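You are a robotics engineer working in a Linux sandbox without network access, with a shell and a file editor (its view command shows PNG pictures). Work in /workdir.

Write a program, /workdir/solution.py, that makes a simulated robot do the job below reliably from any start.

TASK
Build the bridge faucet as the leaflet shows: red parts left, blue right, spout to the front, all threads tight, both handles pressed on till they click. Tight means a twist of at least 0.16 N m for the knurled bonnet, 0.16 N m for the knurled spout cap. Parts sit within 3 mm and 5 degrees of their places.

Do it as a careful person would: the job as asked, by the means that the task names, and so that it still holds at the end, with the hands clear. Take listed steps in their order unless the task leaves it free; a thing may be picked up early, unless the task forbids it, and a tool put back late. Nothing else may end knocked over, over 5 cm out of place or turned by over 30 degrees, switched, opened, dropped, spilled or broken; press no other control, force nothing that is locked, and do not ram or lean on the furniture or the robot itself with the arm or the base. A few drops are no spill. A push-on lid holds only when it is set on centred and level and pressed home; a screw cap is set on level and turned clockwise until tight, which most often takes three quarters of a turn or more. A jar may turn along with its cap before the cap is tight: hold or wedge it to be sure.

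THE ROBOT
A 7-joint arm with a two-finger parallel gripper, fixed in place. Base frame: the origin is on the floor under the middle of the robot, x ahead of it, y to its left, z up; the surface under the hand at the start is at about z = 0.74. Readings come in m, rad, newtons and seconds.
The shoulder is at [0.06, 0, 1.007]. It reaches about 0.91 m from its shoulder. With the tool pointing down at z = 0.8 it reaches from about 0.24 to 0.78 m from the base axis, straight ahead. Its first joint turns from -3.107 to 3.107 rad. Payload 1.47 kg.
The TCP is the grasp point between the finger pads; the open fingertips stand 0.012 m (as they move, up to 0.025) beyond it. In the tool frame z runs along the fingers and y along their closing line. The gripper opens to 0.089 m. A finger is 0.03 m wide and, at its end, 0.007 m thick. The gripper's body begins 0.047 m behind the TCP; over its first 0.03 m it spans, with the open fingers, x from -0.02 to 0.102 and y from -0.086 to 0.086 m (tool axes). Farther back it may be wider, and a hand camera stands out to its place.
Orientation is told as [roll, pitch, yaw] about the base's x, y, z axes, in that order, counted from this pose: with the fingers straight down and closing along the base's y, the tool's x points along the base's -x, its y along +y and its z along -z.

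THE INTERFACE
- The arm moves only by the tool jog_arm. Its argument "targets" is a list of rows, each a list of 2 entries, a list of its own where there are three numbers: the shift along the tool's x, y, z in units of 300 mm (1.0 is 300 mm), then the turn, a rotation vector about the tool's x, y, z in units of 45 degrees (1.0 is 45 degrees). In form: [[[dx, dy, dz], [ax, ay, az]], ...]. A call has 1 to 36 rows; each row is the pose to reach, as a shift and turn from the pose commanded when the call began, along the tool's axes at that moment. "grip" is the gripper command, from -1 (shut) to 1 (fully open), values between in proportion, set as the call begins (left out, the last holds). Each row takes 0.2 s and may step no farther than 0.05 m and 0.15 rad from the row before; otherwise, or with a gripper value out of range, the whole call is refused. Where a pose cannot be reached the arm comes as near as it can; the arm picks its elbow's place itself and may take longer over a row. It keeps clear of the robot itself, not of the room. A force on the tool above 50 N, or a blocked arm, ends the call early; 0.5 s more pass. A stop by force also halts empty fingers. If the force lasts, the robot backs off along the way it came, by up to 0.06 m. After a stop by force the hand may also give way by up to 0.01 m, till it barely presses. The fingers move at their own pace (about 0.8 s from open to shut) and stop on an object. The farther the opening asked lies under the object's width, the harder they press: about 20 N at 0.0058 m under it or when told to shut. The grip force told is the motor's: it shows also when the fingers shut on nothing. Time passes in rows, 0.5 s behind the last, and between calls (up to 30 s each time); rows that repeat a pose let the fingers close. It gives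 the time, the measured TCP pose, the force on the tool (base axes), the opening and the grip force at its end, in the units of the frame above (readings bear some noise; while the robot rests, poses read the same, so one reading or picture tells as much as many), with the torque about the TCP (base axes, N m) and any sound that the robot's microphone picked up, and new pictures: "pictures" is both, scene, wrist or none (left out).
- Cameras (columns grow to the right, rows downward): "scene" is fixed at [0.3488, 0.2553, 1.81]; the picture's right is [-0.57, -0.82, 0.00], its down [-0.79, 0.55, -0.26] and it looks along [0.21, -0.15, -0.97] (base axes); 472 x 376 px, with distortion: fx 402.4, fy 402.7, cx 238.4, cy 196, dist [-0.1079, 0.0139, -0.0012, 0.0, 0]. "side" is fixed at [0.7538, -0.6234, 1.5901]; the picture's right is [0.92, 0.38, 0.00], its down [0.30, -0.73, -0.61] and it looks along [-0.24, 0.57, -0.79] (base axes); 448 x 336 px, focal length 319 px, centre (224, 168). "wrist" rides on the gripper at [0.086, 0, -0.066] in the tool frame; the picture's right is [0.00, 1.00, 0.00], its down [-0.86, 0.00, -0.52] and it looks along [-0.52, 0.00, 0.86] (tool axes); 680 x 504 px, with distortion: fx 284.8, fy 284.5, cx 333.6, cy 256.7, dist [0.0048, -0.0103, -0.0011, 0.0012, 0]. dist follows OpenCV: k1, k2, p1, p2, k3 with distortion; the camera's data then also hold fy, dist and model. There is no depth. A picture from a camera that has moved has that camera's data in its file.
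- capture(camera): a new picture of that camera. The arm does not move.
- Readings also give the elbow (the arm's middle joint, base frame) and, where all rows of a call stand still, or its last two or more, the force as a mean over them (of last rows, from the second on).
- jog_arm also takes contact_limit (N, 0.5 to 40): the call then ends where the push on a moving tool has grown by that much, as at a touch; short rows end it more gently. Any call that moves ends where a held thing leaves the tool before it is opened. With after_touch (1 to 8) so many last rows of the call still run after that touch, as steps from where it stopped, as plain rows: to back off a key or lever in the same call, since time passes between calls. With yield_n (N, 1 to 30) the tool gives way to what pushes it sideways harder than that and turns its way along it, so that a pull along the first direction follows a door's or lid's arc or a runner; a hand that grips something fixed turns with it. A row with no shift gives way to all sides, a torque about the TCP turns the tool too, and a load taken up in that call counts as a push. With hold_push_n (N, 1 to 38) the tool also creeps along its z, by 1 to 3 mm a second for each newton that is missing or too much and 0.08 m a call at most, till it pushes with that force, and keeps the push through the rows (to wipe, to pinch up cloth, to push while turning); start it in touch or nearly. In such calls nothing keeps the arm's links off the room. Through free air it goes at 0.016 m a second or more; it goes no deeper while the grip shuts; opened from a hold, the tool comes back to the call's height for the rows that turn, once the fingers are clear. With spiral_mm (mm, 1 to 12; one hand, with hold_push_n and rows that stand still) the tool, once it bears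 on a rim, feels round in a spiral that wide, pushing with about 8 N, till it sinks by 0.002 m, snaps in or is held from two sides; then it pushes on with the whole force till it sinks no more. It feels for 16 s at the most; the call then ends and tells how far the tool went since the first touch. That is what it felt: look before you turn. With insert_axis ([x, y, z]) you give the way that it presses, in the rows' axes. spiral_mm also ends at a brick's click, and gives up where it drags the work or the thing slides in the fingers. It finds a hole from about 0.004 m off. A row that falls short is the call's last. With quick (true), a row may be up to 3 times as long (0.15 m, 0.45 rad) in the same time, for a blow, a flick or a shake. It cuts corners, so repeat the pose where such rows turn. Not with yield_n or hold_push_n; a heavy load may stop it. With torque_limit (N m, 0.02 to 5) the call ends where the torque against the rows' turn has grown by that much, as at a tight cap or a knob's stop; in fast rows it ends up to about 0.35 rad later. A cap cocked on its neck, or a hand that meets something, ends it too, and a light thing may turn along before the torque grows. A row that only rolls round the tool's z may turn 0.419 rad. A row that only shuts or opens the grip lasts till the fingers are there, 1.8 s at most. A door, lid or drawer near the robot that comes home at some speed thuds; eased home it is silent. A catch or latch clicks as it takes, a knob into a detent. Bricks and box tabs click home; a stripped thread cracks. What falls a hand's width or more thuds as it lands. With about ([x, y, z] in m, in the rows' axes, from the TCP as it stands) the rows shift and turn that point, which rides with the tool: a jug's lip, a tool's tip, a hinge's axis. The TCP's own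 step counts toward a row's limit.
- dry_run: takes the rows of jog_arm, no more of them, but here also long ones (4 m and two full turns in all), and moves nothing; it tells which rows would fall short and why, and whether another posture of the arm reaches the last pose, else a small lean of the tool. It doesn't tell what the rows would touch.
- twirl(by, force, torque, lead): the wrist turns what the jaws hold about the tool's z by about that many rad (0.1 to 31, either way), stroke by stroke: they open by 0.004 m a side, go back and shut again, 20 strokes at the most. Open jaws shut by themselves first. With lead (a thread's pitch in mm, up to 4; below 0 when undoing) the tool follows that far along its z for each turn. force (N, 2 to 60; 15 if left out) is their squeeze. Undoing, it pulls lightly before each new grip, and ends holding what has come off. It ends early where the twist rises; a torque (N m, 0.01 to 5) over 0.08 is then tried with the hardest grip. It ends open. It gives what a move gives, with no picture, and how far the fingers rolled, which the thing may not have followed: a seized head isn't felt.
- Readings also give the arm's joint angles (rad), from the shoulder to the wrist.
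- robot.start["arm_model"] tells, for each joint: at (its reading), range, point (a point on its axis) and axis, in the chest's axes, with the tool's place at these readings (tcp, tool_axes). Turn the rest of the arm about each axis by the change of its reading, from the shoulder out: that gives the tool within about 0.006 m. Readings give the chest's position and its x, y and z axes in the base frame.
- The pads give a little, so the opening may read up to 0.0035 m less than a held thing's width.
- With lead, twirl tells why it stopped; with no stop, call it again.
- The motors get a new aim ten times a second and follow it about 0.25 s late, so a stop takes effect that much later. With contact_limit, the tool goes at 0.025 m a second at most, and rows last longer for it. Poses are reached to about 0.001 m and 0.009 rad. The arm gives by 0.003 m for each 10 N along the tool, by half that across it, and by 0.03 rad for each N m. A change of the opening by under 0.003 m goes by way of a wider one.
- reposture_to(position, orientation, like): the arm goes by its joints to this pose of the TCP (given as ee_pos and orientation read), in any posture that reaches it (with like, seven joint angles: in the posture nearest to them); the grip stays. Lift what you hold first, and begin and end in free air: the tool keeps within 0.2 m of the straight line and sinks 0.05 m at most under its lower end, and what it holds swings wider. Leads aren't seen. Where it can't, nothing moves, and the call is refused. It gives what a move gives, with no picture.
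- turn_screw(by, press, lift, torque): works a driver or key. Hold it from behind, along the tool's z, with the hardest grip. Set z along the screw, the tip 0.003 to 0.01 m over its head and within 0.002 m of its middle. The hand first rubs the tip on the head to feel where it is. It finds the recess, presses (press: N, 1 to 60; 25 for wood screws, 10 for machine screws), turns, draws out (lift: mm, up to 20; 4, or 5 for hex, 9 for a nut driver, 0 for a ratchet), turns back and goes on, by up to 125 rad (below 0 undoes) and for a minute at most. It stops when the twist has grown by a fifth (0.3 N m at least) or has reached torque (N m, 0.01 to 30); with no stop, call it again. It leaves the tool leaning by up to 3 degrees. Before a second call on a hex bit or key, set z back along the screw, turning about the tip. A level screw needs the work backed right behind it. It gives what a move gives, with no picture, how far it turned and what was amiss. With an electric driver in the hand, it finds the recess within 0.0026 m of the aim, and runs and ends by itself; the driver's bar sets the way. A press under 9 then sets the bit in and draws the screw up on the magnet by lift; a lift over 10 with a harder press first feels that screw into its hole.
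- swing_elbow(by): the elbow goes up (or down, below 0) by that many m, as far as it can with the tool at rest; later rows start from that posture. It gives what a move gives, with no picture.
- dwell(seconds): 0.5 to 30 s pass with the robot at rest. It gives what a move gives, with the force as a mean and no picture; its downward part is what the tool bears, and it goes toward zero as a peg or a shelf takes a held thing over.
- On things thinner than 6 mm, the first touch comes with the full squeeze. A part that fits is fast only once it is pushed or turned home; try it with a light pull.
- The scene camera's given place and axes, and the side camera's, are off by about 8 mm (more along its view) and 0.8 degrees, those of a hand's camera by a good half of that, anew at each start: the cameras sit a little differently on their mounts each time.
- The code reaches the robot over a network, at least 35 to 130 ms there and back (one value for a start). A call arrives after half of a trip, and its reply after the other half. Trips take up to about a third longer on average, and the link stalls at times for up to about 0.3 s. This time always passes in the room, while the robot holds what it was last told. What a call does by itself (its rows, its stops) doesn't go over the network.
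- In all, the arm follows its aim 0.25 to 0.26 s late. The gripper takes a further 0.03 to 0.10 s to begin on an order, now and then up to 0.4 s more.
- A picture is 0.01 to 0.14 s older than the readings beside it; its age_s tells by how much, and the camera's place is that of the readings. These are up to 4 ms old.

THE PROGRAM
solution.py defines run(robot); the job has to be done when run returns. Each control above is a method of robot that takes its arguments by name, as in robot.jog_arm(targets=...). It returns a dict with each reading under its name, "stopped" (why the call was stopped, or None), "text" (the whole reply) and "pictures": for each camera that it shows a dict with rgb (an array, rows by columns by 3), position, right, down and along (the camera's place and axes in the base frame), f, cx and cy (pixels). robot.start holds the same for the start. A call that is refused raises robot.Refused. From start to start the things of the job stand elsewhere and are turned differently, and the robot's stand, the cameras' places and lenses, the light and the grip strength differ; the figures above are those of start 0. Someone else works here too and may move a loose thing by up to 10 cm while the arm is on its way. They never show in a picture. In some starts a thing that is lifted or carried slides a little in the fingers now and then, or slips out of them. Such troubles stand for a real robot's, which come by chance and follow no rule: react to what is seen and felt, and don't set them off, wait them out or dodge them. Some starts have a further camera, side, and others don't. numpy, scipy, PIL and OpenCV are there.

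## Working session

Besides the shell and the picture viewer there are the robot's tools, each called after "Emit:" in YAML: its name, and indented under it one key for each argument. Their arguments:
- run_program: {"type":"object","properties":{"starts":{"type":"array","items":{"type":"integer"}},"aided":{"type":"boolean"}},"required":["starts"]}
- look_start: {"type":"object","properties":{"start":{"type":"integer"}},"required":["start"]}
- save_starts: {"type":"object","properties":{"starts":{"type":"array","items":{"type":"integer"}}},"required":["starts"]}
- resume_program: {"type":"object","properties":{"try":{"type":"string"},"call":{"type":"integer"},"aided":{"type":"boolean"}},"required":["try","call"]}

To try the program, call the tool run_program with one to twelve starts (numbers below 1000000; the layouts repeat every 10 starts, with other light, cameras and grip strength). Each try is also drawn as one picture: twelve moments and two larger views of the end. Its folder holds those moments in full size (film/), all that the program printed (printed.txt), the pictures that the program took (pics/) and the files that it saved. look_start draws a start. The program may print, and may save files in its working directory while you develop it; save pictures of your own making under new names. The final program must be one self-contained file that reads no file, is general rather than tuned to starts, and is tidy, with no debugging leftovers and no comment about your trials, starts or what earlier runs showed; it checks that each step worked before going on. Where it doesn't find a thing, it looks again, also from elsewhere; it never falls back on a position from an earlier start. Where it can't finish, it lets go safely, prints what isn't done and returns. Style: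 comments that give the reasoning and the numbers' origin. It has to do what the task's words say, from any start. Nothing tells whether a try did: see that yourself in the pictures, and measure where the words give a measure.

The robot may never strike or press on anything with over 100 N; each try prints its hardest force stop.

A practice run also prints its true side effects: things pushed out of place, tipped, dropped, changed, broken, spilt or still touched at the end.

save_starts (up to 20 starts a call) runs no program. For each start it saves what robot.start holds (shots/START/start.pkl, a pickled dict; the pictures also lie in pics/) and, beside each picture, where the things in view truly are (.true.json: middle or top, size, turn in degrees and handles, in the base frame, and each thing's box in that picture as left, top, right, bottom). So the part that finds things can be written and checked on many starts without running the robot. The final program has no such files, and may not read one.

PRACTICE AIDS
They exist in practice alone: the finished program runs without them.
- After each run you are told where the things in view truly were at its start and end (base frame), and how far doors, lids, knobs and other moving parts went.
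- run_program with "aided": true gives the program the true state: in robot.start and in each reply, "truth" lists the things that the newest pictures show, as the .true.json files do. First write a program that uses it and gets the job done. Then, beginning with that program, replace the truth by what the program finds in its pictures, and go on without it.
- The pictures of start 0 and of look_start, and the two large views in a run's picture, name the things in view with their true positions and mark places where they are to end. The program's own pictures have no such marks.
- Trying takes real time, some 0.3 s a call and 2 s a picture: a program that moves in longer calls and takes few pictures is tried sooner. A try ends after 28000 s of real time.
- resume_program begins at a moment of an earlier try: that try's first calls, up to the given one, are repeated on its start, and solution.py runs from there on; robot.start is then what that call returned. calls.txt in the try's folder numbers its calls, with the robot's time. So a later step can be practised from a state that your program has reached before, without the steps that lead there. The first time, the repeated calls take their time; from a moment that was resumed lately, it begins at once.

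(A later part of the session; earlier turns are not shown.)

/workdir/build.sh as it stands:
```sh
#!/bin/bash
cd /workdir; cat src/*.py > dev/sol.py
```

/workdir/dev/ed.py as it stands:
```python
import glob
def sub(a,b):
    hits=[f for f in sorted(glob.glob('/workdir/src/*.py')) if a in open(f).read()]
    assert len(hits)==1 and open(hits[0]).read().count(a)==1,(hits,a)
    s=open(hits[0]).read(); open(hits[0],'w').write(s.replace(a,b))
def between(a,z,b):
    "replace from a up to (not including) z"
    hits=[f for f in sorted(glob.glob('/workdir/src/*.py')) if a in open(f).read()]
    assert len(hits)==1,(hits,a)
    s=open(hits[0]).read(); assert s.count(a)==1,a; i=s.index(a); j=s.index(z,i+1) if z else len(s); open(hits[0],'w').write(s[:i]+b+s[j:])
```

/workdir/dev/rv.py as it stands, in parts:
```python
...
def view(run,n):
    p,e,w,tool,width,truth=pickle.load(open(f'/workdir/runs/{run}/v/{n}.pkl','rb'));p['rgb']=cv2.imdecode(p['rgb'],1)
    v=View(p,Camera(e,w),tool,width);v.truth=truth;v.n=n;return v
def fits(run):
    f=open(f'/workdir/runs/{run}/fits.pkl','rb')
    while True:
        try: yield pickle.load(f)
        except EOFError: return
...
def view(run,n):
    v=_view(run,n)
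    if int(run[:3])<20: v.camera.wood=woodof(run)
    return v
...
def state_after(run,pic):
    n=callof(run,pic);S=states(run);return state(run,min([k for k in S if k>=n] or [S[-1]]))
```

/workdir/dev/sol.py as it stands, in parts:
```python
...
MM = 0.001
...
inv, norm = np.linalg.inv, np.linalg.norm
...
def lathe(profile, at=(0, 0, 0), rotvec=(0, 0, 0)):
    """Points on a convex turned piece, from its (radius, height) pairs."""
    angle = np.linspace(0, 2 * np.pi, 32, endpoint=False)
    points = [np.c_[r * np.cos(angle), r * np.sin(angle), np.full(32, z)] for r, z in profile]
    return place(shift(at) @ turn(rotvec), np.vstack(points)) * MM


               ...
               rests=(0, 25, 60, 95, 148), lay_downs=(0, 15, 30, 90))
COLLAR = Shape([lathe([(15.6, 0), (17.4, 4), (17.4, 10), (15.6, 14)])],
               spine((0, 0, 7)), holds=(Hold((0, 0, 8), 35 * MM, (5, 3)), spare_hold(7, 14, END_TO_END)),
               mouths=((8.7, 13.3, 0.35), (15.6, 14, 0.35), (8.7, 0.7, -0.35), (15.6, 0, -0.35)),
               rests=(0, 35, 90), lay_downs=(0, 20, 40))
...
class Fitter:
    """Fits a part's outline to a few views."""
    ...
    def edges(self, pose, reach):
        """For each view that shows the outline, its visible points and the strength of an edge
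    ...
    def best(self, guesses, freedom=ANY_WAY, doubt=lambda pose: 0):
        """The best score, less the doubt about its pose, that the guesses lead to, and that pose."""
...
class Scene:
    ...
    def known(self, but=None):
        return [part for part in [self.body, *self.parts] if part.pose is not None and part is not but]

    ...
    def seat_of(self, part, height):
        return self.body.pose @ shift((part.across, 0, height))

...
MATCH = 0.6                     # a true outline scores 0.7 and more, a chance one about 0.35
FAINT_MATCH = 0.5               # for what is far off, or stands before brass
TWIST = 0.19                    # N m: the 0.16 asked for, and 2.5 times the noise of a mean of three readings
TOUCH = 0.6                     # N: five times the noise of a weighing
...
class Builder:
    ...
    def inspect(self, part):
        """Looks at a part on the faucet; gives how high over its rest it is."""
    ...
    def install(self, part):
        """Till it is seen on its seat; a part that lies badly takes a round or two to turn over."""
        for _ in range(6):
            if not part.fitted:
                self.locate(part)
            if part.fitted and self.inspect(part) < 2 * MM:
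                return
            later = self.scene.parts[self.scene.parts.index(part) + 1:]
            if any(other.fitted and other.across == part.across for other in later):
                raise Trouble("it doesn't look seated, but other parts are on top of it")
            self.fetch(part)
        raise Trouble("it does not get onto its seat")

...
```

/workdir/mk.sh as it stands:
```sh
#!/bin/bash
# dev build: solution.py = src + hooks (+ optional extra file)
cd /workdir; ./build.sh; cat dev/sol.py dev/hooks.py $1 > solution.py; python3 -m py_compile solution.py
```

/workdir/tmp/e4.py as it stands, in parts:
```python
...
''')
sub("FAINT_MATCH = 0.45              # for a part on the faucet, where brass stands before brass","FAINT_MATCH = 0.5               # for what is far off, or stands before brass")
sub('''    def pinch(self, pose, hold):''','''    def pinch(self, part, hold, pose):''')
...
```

```bash
cd /workdir && python3 - <<'EOF'
import sys; sys.path.insert(0,'dev')
from ed import *
sub("lathe([(15.6, 0), (17.4, 4), (17.4, 10), (15.6, 14)])","lathe([(16, 0), (18, 4), (18, 10), (16, 14)])")
sub("(15.6, 14, 0.35), (8.7, 0.7, -0.35), (15.6, 0, -0.35)","(16, 14, 0.35), (8.7, 0.7, -0.35), (16, 0, -0.35)")
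sub("self.inspect(part) < 2 * MM:","self.inspect(part) < IN_PLACE:")
sub("TWIST = 0.19 ","IN_PLACE = 3 * MM               # as asked\nTWIST = 0.19 ")
EOF
./build.sh; cat tmp/fp.py; python3 tmp/ci.py collar; nproc
```

```text
import sys,glob; sys.path.insert(0,'/workdir/dev')
from rv import *
cv2.setNumThreads(1)
NEXT={'red cartridge':'left bonnet','blue cartridge':'right bonnet','left bonnet':'red handle','right bonnet':'collar','collar':'spout','spout':'spout cap','faucet body':'red cartridge'}
def insp(s,p,V,own=None):
    seat=p.seat;G=[s.seat_of(p,h) for h in np.arange(seat.rest,seat.top+5*MM,5*MM)]
    if own is not None: G.insert(0,own)
    keep=p.pose,p.fitted;p.pose,p.fitted=G[0],True;f=Fitter(p,V,s.known(p));sc,po=f.best(G,(1,1,1,.1,.1,1))
    A=[s.seat_of(p,seat.top-4*MM)@turn(.4*np.array([np.cos(a),np.sin(a),0])) for a in range(6)];sc2,po2=f.best(A)
    col=np.mean([e.colour[e.outer,8:24].mean()-e.colour[e.outer,-20:].mean() for e in f.edges(po,4)] or [0])
    p.pose,p.fitted=keep;return f'{p.name[:7]} {sc:.2f}/{sc2:.2f} c{col:.2f} {mm((inv(s.seat_of(p,seat.rest))@po)[:3,3]).round().astype(int)}'
for run in sys.argv[1:]:
    s,d=state(run,min(int(g.split('/')[-1][:-4]) for g in glob.glob(f'/workdir/runs/{run}/state/*')));print(run);P={p.name:p for p in s.parts};seen=set()
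    for name,held,ns,g,pose,bp in fits(run):
        if held or name in seen or (name=='faucet body' and len(ns)!=4): continue
        seen.add(name);V=[view(run,n) for n in ns];o=''
        if name in P: o='T '+insp(s,P[name],V,g[0]);P[name].pose=pose;P[name].fitted=True
        print(f'{o:45s}','F '+insp(s,P[NEXT[name]],V) if name in NEXT else '')
[('start31', (0.49), (0.3)), ('start1', (0.61), (0.3)), ('start5', (0.62), (1.0)), ('start25', (0.66), (1.3)), ('start24', (0.66), (-0.0)), ('start8', (0.66), (1.7)), ('start2', (0.67), (0.6)), ('start26', (0.68), (1.0)), ('start7', (0.68), (0.8)), ('start9', (0.68), (0.3)), ('start3', (0.7), (0.5)), ('start1', (0.7), (0.3)), ('start8', (0.7), (0.9)), ('start5', (0.71), (1.0)), ('start4', (0.73), (0.6)), ('start22', (0.73), (0.3)), ('start30', (0.74), (0.6)), ('start8', (0.74), (1.6)), ('start6', (0.75), (0.1)), ('start20', (0.78), (1.0)), ('start27', (0.79), (0.7)), ('start0', (0.79), (0.5)), ('start21', (0.81), (-0.1)), ('start23', (0.83), (0.4)), ('start29', (0.84), (-0.3))]
2
```

View /workdir/tmp/m.png

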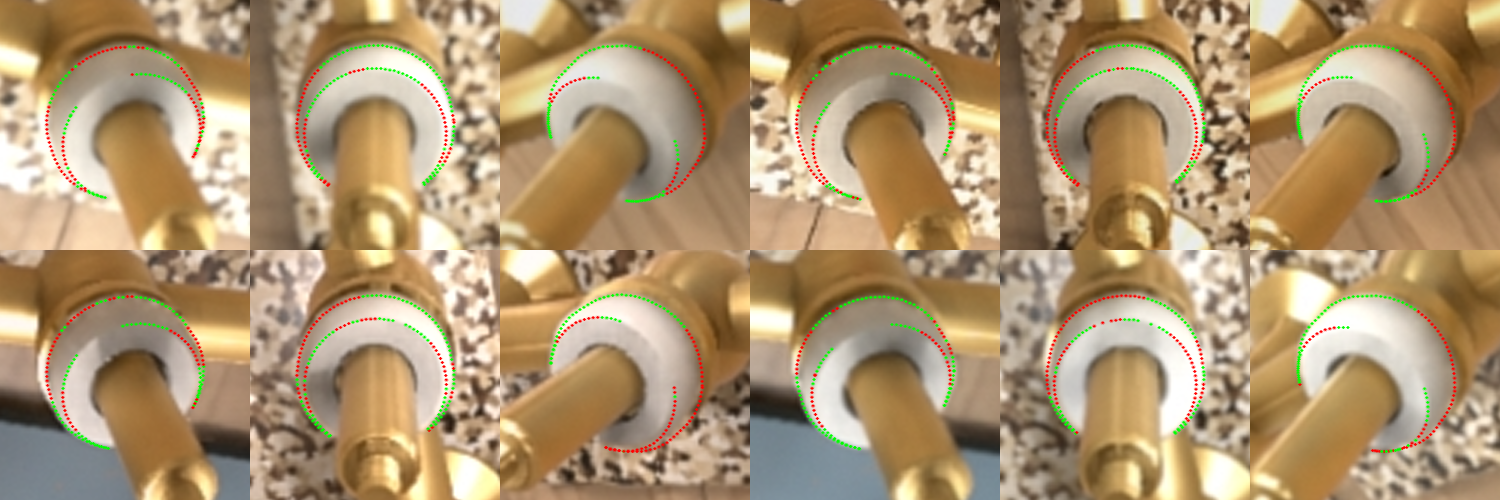

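```bash
cd /workdir && cat > tmp/fp2.py <<'EOF'
import sys,glob; sys.path.insert(0,'/workdir/dev')
from rv import *
cv2.setNumThreads(1)
# absent part, looked for in views of the bonnets (collar) / spout (cap)
SRC={'collar':('right bonnet','left bonnet','red cartridge'),'spout cap':('spout',)}
for run in sorted(glob.glob('runs/019*')):
    run=run[5:];out=[]
    for tgt,srcs in SRC.items():
        seen=set()
        for name,held,ns,g,pose,bp in fits(run):
            if held or name not in srcs or name in seen: continue
            seen.add(name);V=[view(run,n) for n in ns];s,d=state_after(run,ns[-1]);p=next(p for p in s.parts if p.name==tgt)
            seat=p.seat;G=[s.seat_of(p,h) for h in np.arange(seat.rest,seat.top+5*MM,5*MM)];p.pose,p.fitted=G[0],True
            home=inv(s.seat_of(p,seat.rest))
            def doubt(pose):
                off=(home@pose)[:3,3];return norm(off[:2])>3*MM+.3*max(0,off[2]) or off[2]<-p.seat.thread-4*MM
            f=Fitter(p,V,s.known(p));sc,po=f.best(G,(1,1,1,.1,.1,1),doubt)
            col=np.mean([e.colour[e.outer,8:24].mean()-e.colour[e.outer,-20:].mean() for e in f.edges(po,4)] or [0])
            out.append(f'{tgt[:7]} {sc:.2f} c{col:.2f} h{(home@po)[2,3]*1e3:.0f}')
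    print(run,out,flush=True)
EOF
time python3 tmp/fp2.py
```

```text
019_start20 ['collar 0.20 c0.01 h61', 'collar 0.01 c0.02 h24', 'collar 0.02 c0.11 h22', 'spout c 0.24 c0.11 h8']
019_start21 ['collar 0.18 c-0.00 h17', 'collar 0.16 c0.03 h12', 'collar -0.01 c-0.04 h7', 'spout c 0.30 c0.04 h7']
019_start22 ['collar 0.16 c-0.06 h1', 'collar 0.16 c-0.08 h3', 'collar 0.26 c-0.01 h23', 'spout c 0.33 c0.04 h8']
019_start23 ['collar 0.14 c0.01 h33', 'collar 0.26 c0.11 h23', 'collar 0.15 c-0.04 h-2', 'spout c 0.31 c0.16 h-3']
019_start24 ['collar 0.22 c0.07 h43', 'collar 0.11 c0.12 h37', 'collar 0.03 c-0.00 h22']
019_start25 ['collar 0.07 c-0.05 h37', 'collar 0.08 c-0.00 h36', 'collar 0.11 c-0.10 h2', 'spout c -0.38 c0.51 h-16']
019_start26 ['collar -0.02 c0.12 h14', 'collar 0.01 c0.05 h15', 'collar -0.10 c0.01 h24', 'spout c -0.30 c0.56 h-18']
019_start27 ['collar 0.22 c0.09 h13', 'collar 0.24 c0.07 h12', 'collar -0.07 c0.02 h23', 'spout c 0.29 c0.01 h12']
019_start28 ['collar 0.20 c-0.08 h16']
019_start29 ['collar -0.05 c-0.01 h11', 'collar -0.04 c-0.01 h17', 'collar 0.21 c-0.05 h10', 'spout c 0.34 c0.06 h1']
019_start30 ['collar 0.21 c-0.02 h73', 'collar 0.18 c0.00 h-2', 'collar -0.02 c0.02 h22', 'spout c 0.38 c0.19 h-0']
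019_start31 ['collar 0.23 c-0.00 h17', 'collar 0.20 c-0.01 h19', 'collar -0.05 c-0.04 h8', 'spout c 0.31 c0.06 h6']
real	0m27.498s
user	0m25.431s
sys	0m0.185s
```

```bash
cd /workdir && python3 - <<'EOF'
import sys; sys.path.insert(0,'dev')
from ed import *
sub("FAINT_MATCH = 0.5               #","FAINT_MATCH = 0.45              #")
EOF
./mk.sh; cat lg.sh al.sh pk.sh w.sh
```

```text
#!/bin/bash
# condensed log from the first INSTALL on
sed -n '/^INSTALL/,$p' /workdir/runs/$1/log.txt | grep -vE '^    #|^(LOCATE|FETCH|PUT_ON|INSPECT|GRASP|MEASURE_BODY|PRESS|SWIVEL|SCREW)' | sed -E 's/ +/ /g; s/\[ /[/g; s/ at \[[^]]*\]//; s/ real [0-9]+//; s/TRUTH/T/' | awk '/^ steer/{printf "%s;", $2; next}1' | cut -c1-170
#!/bin/bash
grep -v '^    #' /workdir/runs/$1/log.txt | sed -E 's/ +/ /g; s/\[ /[/g; s/ at \[[^]]*\]//' | cut -c1-170
#!/bin/bash
# pecks per put_on
for r in "$@"; do echo -n "$r: "; awk '/^INSTALL/{p=$NF} /^PUT_ON/{if(on)printf "%s%d ",q,n; on=1;n=0;q=substr(p,1,3)} /^(INSPECT|RECOVER)/{if(on)printf "%s%d ",q,n; on=0} on&&/jog_[12] \{.contact_limit.: 12/{n++}' runs/$r/log.txt; echo; done
#!/bin/bash
grep ' W ' /workdir/runs/$1/log.txt | sed -E 's/ +/ /g; s/\[ /[/g; s/ W//; s/\] \[/ | /; s/[][]//g' | awk -v a=$2 -v b=$3 '{n=substr($1,2)+0; if(n>=a&&n<=b) print}' | paste - - -
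```

Emit:
run_program:
  starts: [23,24,26,28,31,32]
  aided: true

```text
start 23: the program ran to its end; ended at 1417 s after 809 calls; force stops 0; side effects: none; picture: runs/024_start23/film.png
truly, at the start (base frame, m): faucet body on its granite slab middle [0.613, 0.001, 0.829], turned -84.0 degrees; red cartridge middle [0.74, -0.296, 0.791], turned -105.0 degrees; blue cartridge middle [0.673, 0.28, 0.791], turned -97.0 degrees; porcelain collar middle [0.465, 0.045, 0.747], turned 38.0 degrees; swan neck spout middle [0.548, -0.299, 0.815], turned -15.0 degrees; knurled bonnet middle [0.512, 0.455, 0.771], turned 159.0 degrees; hot handle middle [0.66, 0.414, 0.769], turned 2.0 degrees; knurled bonnet middle [0.485, -0.31, 0.771], turned -150.0 degrees; cold handle middle [0.658, -0.362, 0.769], turned 126.0 degrees; knurled spout cap middle [0.739, 0.168, 0.758], turned -54.0 degrees; collar board middle [0.571, 0.353, 0.753], turned -97.0 degrees
truly, at the end (base frame, m): faucet body on its granite slab middle [0.613, 0.001, 0.829], turned -84.0 degrees; red cartridge middle [0.624, 0.103, 0.874], turned -76.0 degrees; blue cartridge middle [0.645, -0.096, 0.874], turned -130.0 degrees; porcelain collar middle [0.634, 0.004, 0.859], turned 42.0 degrees; swan neck spout middle [0.568, -0.002, 0.928], turned -85.0 degrees; knurled bonnet middle [0.645, -0.096, 0.864], turned 114.0 degrees; hot handle middle [0.624, 0.103, 0.908], turned 6.0 degrees; knurled bonnet middle [0.624, 0.103, 0.864], turned 68.0 degrees; cold handle middle [0.645, -0.096, 0.908], turned -174.0 degrees; knurled spout cap middle [0.634, 0.004, 0.925], turned -86.0 degrees
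collar: it slipped in the fingers or out of them
The faucet is built.

start 24: the program ran to its end; ended at 1374 s after 795 calls; force stops 0; side effects: none; picture: runs/024_start24/film.png
truly, at the start (base frame, m): faucet body on its granite slab middle [0.632, -0.165, 0.829], turned -88.0 degrees; red cartridge middle [0.744, -0.42, 0.791], turned -96.0 degrees; blue cartridge middle [0.73, 0.065, 0.791], turned -90.0 degrees; porcelain collar middle [0.473, -0.049, 0.747], turned 153.0 degrees; swan neck spout middle [0.555, -0.454, 0.815], turned -6.0 degrees; knurled bonnet middle [0.522, -0.212, 0.757], turned 103.0 degrees; hot handle middle [0.754, 0.157, 0.769], turned 102.0 degrees; knurled bonnet middle [0.737, -0.221, 0.757], turned 58.0 degrees; cold handle middle [0.637, -0.521, 0.769], turned 175.0 degrees; knurled spout cap middle [0.643, 0.266, 0.758], turned 87.0 degrees; collar board middle [0.62, 0.125, 0.753], turned -90.0 degrees
truly, at the end (base frame, m): faucet body on its granite slab middle [0.632, -0.165, 0.829], turned -88.0 degrees; red cartridge middle [0.65, -0.064, 0.874], turned -78.0 degrees; blue cartridge middle [0.657, -0.264, 0.874], turned -122.0 degrees; porcelain collar middle [0.654, -0.164, 0.859], turned 146.0 degrees; swan neck spout middle [0.587, -0.166, 0.928], turned -88.0 degrees; knurled bonnet middle [0.657, -0.264, 0.864], turned 109.0 degrees; hot handle middle [0.65, -0.064, 0.908], turned 92.0 degrees; knurled bonnet middle [0.65, -0.064, 0.864], turned 12.0 degrees; cold handle middle [0.657, -0.264, 0.908], turned -179.0 degrees; knurled spout cap middle [0.654, -0.164, 0.925], turned 0.0 degrees
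The faucet is built.

start 26: the program ran to its end; ended at 1319 s after 737 calls; force stops 0; side effects: none; picture: runs/024_start26/film.png
truly, at the start (base frame, m): faucet body on its granite slab middle [0.48, -0.012, 0.829], turned -105.0 degrees; red cartridge middle [0.739, -0.254, 0.791], turned -87.0 degrees; blue cartridge middle [0.712, 0.265, 0.791], turned -94.0 degrees; porcelain collar middle [0.698, 0.186, 0.747], turned 26.0 degrees; swan neck spout middle [0.557, -0.317, 0.815], turned 3.0 degrees; knurled bonnet middle [0.545, 0.438, 0.771], turned -129.0 degrees; hot handle middle [0.71, 0.387, 0.769], turned -66.0 degrees; knurled bonnet middle [0.67, -0.047, 0.757], turned -152.0 degrees; cold handle middle [0.657, -0.359, 0.769], turned 79.0 degrees; knurled spout cap middle [0.497, 0.247, 0.772], turned -118.0 degrees
truly, at the end (base frame, m): faucet body on its granite slab middle [0.48, -0.012, 0.829], turned -105.0 degrees; red cartridge middle [0.526, 0.079, 0.874], turned -57.0 degrees; blue cartridge middle [0.476, -0.114, 0.874], turned -131.0 degrees; porcelain collar middle [0.5, -0.018, 0.859], turned -49.0 degrees; swan neck spout middle [0.436, -0.001, 0.928], turned -105.0 degrees; knurled bonnet middle [0.526, 0.079, 0.864], turned -145.0 degrees; hot handle middle [0.526, 0.079, 0.908], turned -104.0 degrees; knurled bonnet middle [0.476, -0.114, 0.864], turned -150.0 degrees; cold handle middle [0.476, -0.114, 0.908], turned 74.0 degrees; knurled spout cap middle [0.501, -0.018, 0.925], turned -137.0 degrees
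The faucet is built.

start 28: the program ran to its end; ended at 1489 s after 807 calls; force stops 0; side effects: none; picture: runs/024_start28/film.png
truly, at the start (base frame, m): faucet body on its granite slab middle [0.482, 0.045, 0.829], turned -8.0 degrees; red cartridge middle [0.681, -0.263, 0.791], turned -89.0 degrees; blue cartridge middle [0.717, 0.267, 0.791], turned -86.0 degrees; porcelain collar middle [0.817, 0.311, 0.747], turned -52.0 degrees; swan neck spout middle [0.497, -0.32, 0.815], turned 1.0 degrees; knurled bonnet middle [0.457, 0.313, 0.771], turned 34.0 degrees; hot handle middle [0.709, 0.331, 0.769], turned -133.0 degrees; knurled bonnet middle [0.538, -0.081, 0.757], turned -96.0 degrees; cold handle middle [0.604, -0.38, 0.769], turned -89.0 degrees; knurled spout cap middle [0.496, 0.474, 0.752], turned 74.0 degrees; spout board middle [0.572, -0.326, 0.764], turned -89.0 degrees; collar board middle [0.603, 0.319, 0.753], turned -86.0 degrees
truly, at the end (base frame, m): faucet body on its granite slab middle [0.481, 0.045, 0.829], turned -8.0 degrees; red cartridge middle [0.386, 0.081, 0.874], turned -59.0 degrees; blue cartridge middle [0.583, 0.053, 0.874], turned -100.0 degrees; porcelain collar middle [0.484, 0.068, 0.859], turned -22.0 degrees; swan neck spout middle [0.475, 0.001, 0.928], turned -8.0 degrees; knurled bonnet middle [0.385, 0.081, 0.864], turned 19.0 degrees; hot handle middle [0.385, 0.081, 0.908], turned 173.0 degrees; knurled bonnet middle [0.583, 0.054, 0.864], turned -68.0 degrees; cold handle middle [0.583, 0.054, 0.908], turned -98.0 degrees; knurled spout cap middle [0.484, 0.067, 0.925], turned -85.0 degrees
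The faucet is built.

start 31: the program ran to its end; ended at 1314 s after 725 calls; force stops 0; side effects: none; picture: runs/024_start31/film.png
truly, at the start (base frame, m): faucet body on its granite slab middle [0.483, -0.075, 0.829], turned -3.0 degrees; red cartridge middle [0.707, -0.281, 0.791], turned -99.0 degrees; blue cartridge middle [0.725, 0.229, 0.791], turned -87.0 degrees; porcelain collar middle [0.636, 0.291, 0.761], turned -26.0 degrees; swan neck spout middle [0.516, -0.303, 0.815], turned -9.0 degrees; knurled bonnet middle [0.546, 0.422, 0.763], turned 129.0 degrees; hot handle middle [0.662, 0.17, 0.769], turned -100.0 degrees; knurled bonnet middle [0.657, -0.289, 0.771], turned -78.0 degrees; cold handle middle [0.61, -0.382, 0.769], turned -99.0 degrees; knurled spout cap middle [0.516, 0.124, 0.758], turned -88.0 degrees; spout board middle [0.589, -0.323, 0.764], turned -99.0 degrees
truly, at the end (base frame, m): faucet body on its granite slab middle [0.483, -0.075, 0.829], turned -3.0 degrees; red cartridge middle [0.385, -0.047, 0.874], turned -79.0 degrees; blue cartridge middle [0.585, -0.058, 0.874], turned -109.0 degrees; porcelain collar middle [0.485, -0.052, 0.859], turned -72.0 degrees; swan neck spout middle [0.48, -0.12, 0.928], turned -4.0 degrees; knurled bonnet middle [0.584, -0.058, 0.864], turned 68.0 degrees; hot handle middle [0.385, -0.048, 0.908], turned -93.0 degrees; knurled bonnet middle [0.385, -0.048, 0.864], turned -60.0 degrees; cold handle middle [0.584, -0.058, 0.908], turned -93.0 degrees; knurled spout cap middle [0.484, -0.053, 0.925], turned 145.0 degrees
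The faucet is built.

start 32: the program ran to its end; ended at 1459 s after 814 calls; force stops 0; side effects: none; picture: runs/024_start32/film.png
truly, at the start (base frame, m): faucet body on its granite slab middle [0.493, -0.136, 0.829], turned 154.0 degrees; red cartridge middle [0.679, -0.377, 0.791], turned -101.0 degrees; blue cartridge middle [0.702, 0.176, 0.791], turned -101.0 degrees; porcelain collar middle [0.692, -0.062, 0.747], turned -66.0 degrees; swan neck spout middle [0.487, -0.393, 0.815], turned -11.0 degrees; knurled bonnet middle [0.567, 0.182, 0.771], turned -68.0 degrees; hot handle middle [0.767, 0.031, 0.755], turned -134.0 degrees; knurled bonnet middle [0.787, -0.162, 0.757], turned -178.0 degrees; cold handle middle [0.594, -0.467, 0.769], turned -18.0 degrees; knurled spout cap middle [0.645, 0.056, 0.758], turned 134.0 degrees
truly, at the end (base frame, m): faucet body on its granite slab middle [0.493, -0.136, 0.829], turned 154.0 degrees; red cartridge middle [0.573, -0.2, 0.874], turned -97.0 degrees; blue cartridge middle [0.394, -0.111, 0.874], turned -128.0 degrees; porcelain collar middle [0.483, -0.156, 0.859], turned -87.0 degrees; swan neck spout middle [0.512, -0.095, 0.928], turned 154.0 degrees; knurled bonnet middle [0.573, -0.2, 0.864], turned -90.0 degrees; hot handle middle [0.573, -0.2, 0.908], turned 64.0 degrees; knurled bonnet middle [0.394, -0.111, 0.864], turned -91.0 degrees; cold handle middle [0.394, -0.111, 0.908], turned -116.0 degrees; knurled spout cap middle [0.483, -0.156, 0.925], turned 142.0 degrees
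The faucet is built.
```

```bash
cd /workdir; for s in 23 24 26 28 31 32; do echo "== $s"; grep -E 'sink|feel_stud|tighten|TROUBLE|HEARD|CRASH' runs/024_start$s/log.txt | sed -E 's/ +/ /g; s/\[ /[/g' | sed -E 's/^ (#[0-9]+).*HEARD/\1 HEARD/' | cut -c1-130 | paste -sd'|' ; done; ./pk.sh 024_start{23,24,26,28,31,32}
```

```text
== 23
 tighten 8 0.23 grip 27.4| tighten 4 0.25 grip 27.5|TROUBLE it slipped in the fingers or out of them| sink #459-563 aside [0. -0.4] foot [0.2 -0.9 125.7] push [0.3 -0.8 2. ]| tighten 17 0.24 grip 28.4|#730 HEARD snap|#771 HEARD snap
== 24
 tighten 10 0.25 grip 28.0| tighten 9 0.23 grip 27.6| sink #432-542 aside [0. -0.4] foot [-0.5 -1.6 124.8] push [0.2 0.3 3.1]| tighten 10 0.24 grip 27.9|#717 HEARD snap|#781 HEARD snap
== 26
 tighten 6 0.24 grip 27.3| tighten 4 0.23 grip 26.2| sink #395-497 aside [0. -0.4] foot [0.2 -0.7 127.5] push [0.1 -2.5 6.8]| tighten 8 0.24 grip 28.0|#660 HEARD snap|#698 HEARD snap
== 28
 tighten 7 0.23 grip 27.2| tighten 7 0.23 grip 27.9| sink #399-503 aside [0. -0.4] foot [-0.3 -1.7 125.4] push [-0.8 -0.6 2.7]| tighten 18 0.25 grip 28.0|#721 HEARD snap|#767 HEARD snap
== 31
 tighten 9 0.23 grip 28.1| tighten 11 0.24 grip 27.3| sink #397-505 aside [-0. -0.4] foot [-0.4 -1.5 124.8] push [0. -0. 5.4]| tighten 8 0.23 grip 27.9|#667 HEARD snap|#705 HEARD snap
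== 32
 tighten 7 0.25 grip 24.7| tighten 23 0.23 grip 25.1| sink #430-540 aside [-0. -0.4] foot [-0.1 -1.4 125.3] push [0.6 -0.1 2.9]| tighten 20 0.21 grip 24.2| tighten 17 0.23 grip 25.2|#746 HEARD snap|#795 HEARD snap
024_start23: car0 car0 bon0 bon0 col1 spo0 cap0 han0 han0 
024_start24: car0 car0 bon0 bon0 col1 spo0 cap0 han1 han0 
024_start26: car0 car0 bon0 bon0 col0 spo0 cap0 han0 han0 
024_start28: car0 car0 bon0 bon0 col0 spo0 cap0 han0 han0 
024_start31: car0 car0 bon0 bon0 col0 spo0 cap0 han0 han0 
024_start32: car0 car0 bon0 bon0 col1 spo0 cap0 han0 han0 
```

View /workdir/runs/024_start23/film.png

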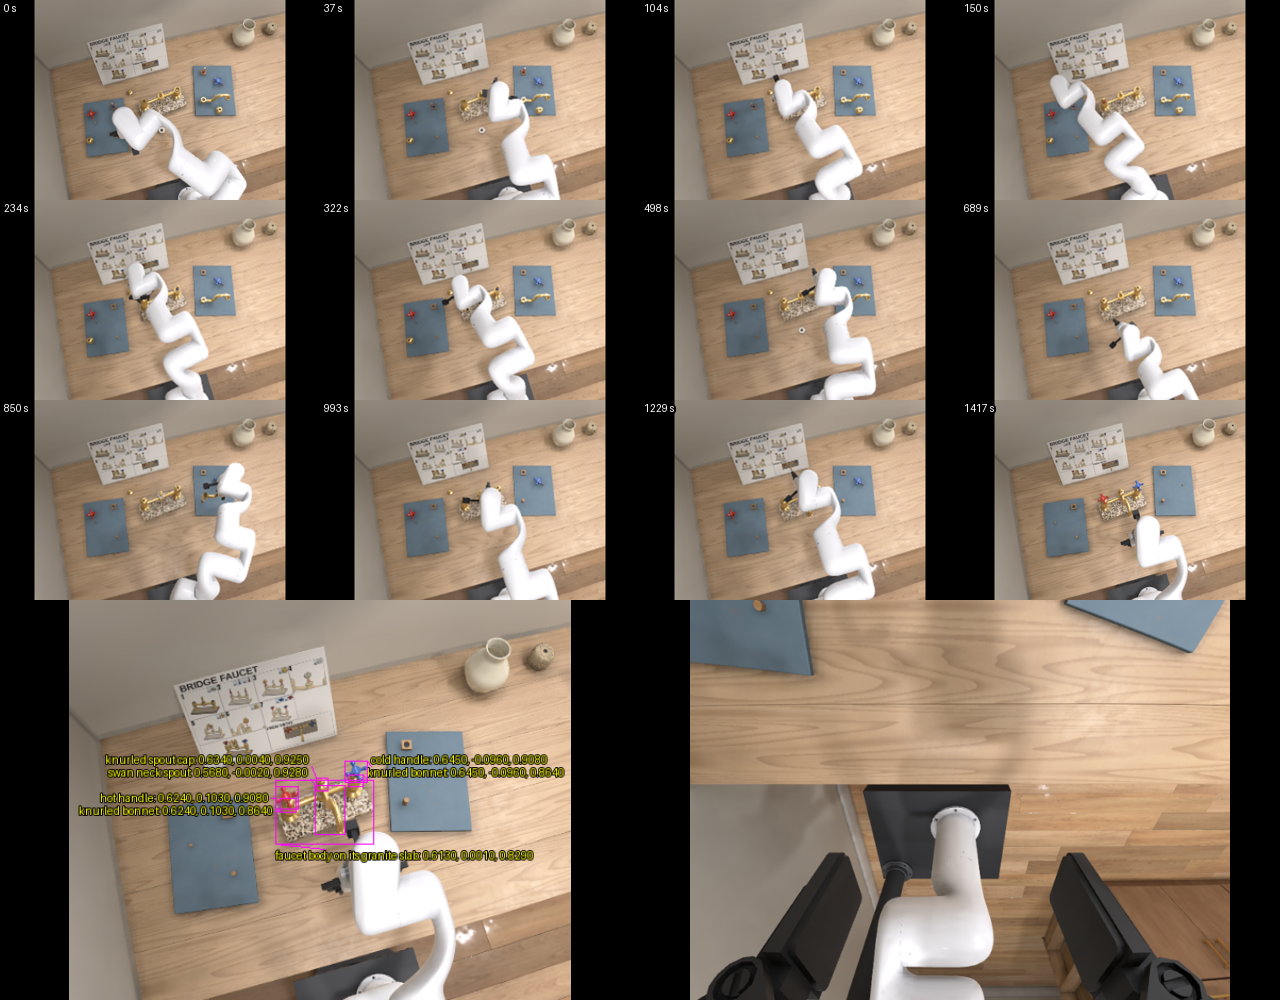

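```bash
cd /workdir && ./lg.sh 024_start23 | sed -n '/INSTALL.*collar/,/INSTALL.*spout/p'; grep -n -B8 -A3 TROUBLE runs/024_start23/log.txt | cut -c1-220
```

```text
INSTALL #361 collar
 loose collar v[61, 62, 63] 1.17 tilt 0.0 T d[-0.3 -0.9 0.3] tilt 0
 pick hold 0/16 slant 0 grip [-0. 0. 27.3] tooltilt 0 then None
1;TROUBLE it slipped in the fingers or out of them
RECOVER #374
 fixed faucet body v[65, 66, 67, 68] 0.96 tilt 0.0 T d[-1.2 -0.2 -0.2] tilt 0 dyaw 0.2
INSTALL #386 collar
 loose collar v[69, 70, 71] 1.22 tilt 0.0 T d[-0.1 -0.8 0.3] tilt 0
 pick hold 0/16 slant 0 grip [-0. 0. 27.3] tooltilt 0 then None
1; held v73 0.00 tilt 0.2 T d[-1.2 -1.4 -1.2] tilt 0 moved [-0.1 -0. 2.1] -0.2
 held v74 0.00 tilt 1.1 T d[-0.6 -1.6 -0.6] tilt 0 moved [0.3 -0. -1.6] 0.9 seat [1. 2.2 201.1]
9; held v75 0.00 tilt 0.4 T d[-0.2 -1.4 -0.3] tilt 1 moved [0.1 -0. 0.5] 0.4 seat [-0.4 -0.3 167.4]
1; fixed collar v[76, 77, 78] 0.80 tilt 0.4 T d[0. -0.9 0.6] tilt 0 seat [0.1 -0.2 112.3]
INSTALL #438 spout
477-    #368 700.2 jog_1 {'grip': 0.15} [434.   43.7 130.5] F [-0.09, -0.04, -0.09] [0.02, -0.02, -0.02] w 0.0506 0.1 q357 [0.04 0.02 1.99]  
478-    #369 703.2 repo0  [464.8  44.4  75.5] F [-0.2, -0.2, 0.6] [-0.05, 0.0, -0.03] w 0.0506 0.0 q357 [-0.05  0.01 -0.01]  
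479-    #370 704.0 jog_1 {'pictures': 'wrist'} [464.6  44.4  75.4] F [0.28, -0.06, -0.16] [0.01, 0.0, -0.01] w 0.0506 0.1 q357 [-0.05  0.01 -0.  ]  
480-    #371 706.6 jog_10 {'contact_limit': 8} [465.2  44.1  29.2] F [-0.2, 0.5, -0.1] [0.03, 0.0, 0.0] w 0.0506 0.0 q357 [-0.05  0.02 -0.01]  
481-    #372 707.5 jog_1  [464.3  44.2  28. ] F [0.3, 0.0, 0.0] [0.0, 0.02, 0.03] w 0.0506 0.0 q357 [-0.05  0.02 -0.01]  
482-  steer 1 [-0.4  0.1  0.4]
483-    #373 709.2 jog_1 {'grip': -1.0} [464.5  44.3  29.1] F [0.18, 0.07, 0.3] [0.02, -0.02, 0.0] w 0.035 27.1 q357 [-0.05  0.02 -0.01]  
484-    #374 711.7 jog_11 {'contact_limit': 12} [464.9  42.8  63.8] F [0.1, 0.7, 0.8] [0.0, 0.01, -0.04] w 0.0002 20.5 q357 [-0.05  0.    0.  ] STOP stopped in row 10: the held thing left the tool; the command 
485:TROUBLE it slipped in the fingers or out of them
486-RECOVER #374 real 916
487-    #375 712.9 jog_3  [464.8  42.8  63.7] F [-0.03, -0.09, -0.2] [0.02, 0.02, -0.03] w 0.0002 21.0 q357 [-0.05  0.    0.  ]  
488-MEASURE_BODY #375 real 916
```

```bash
cd /workdir; mkdir -p tmp/src_024 && cp src/*.py tmp/src_024/; df -h /workdir | tail -1; du -sh runs
```

```text
/dev/vda        252G  6.5G   75G   8% /
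5.0G	runs
```

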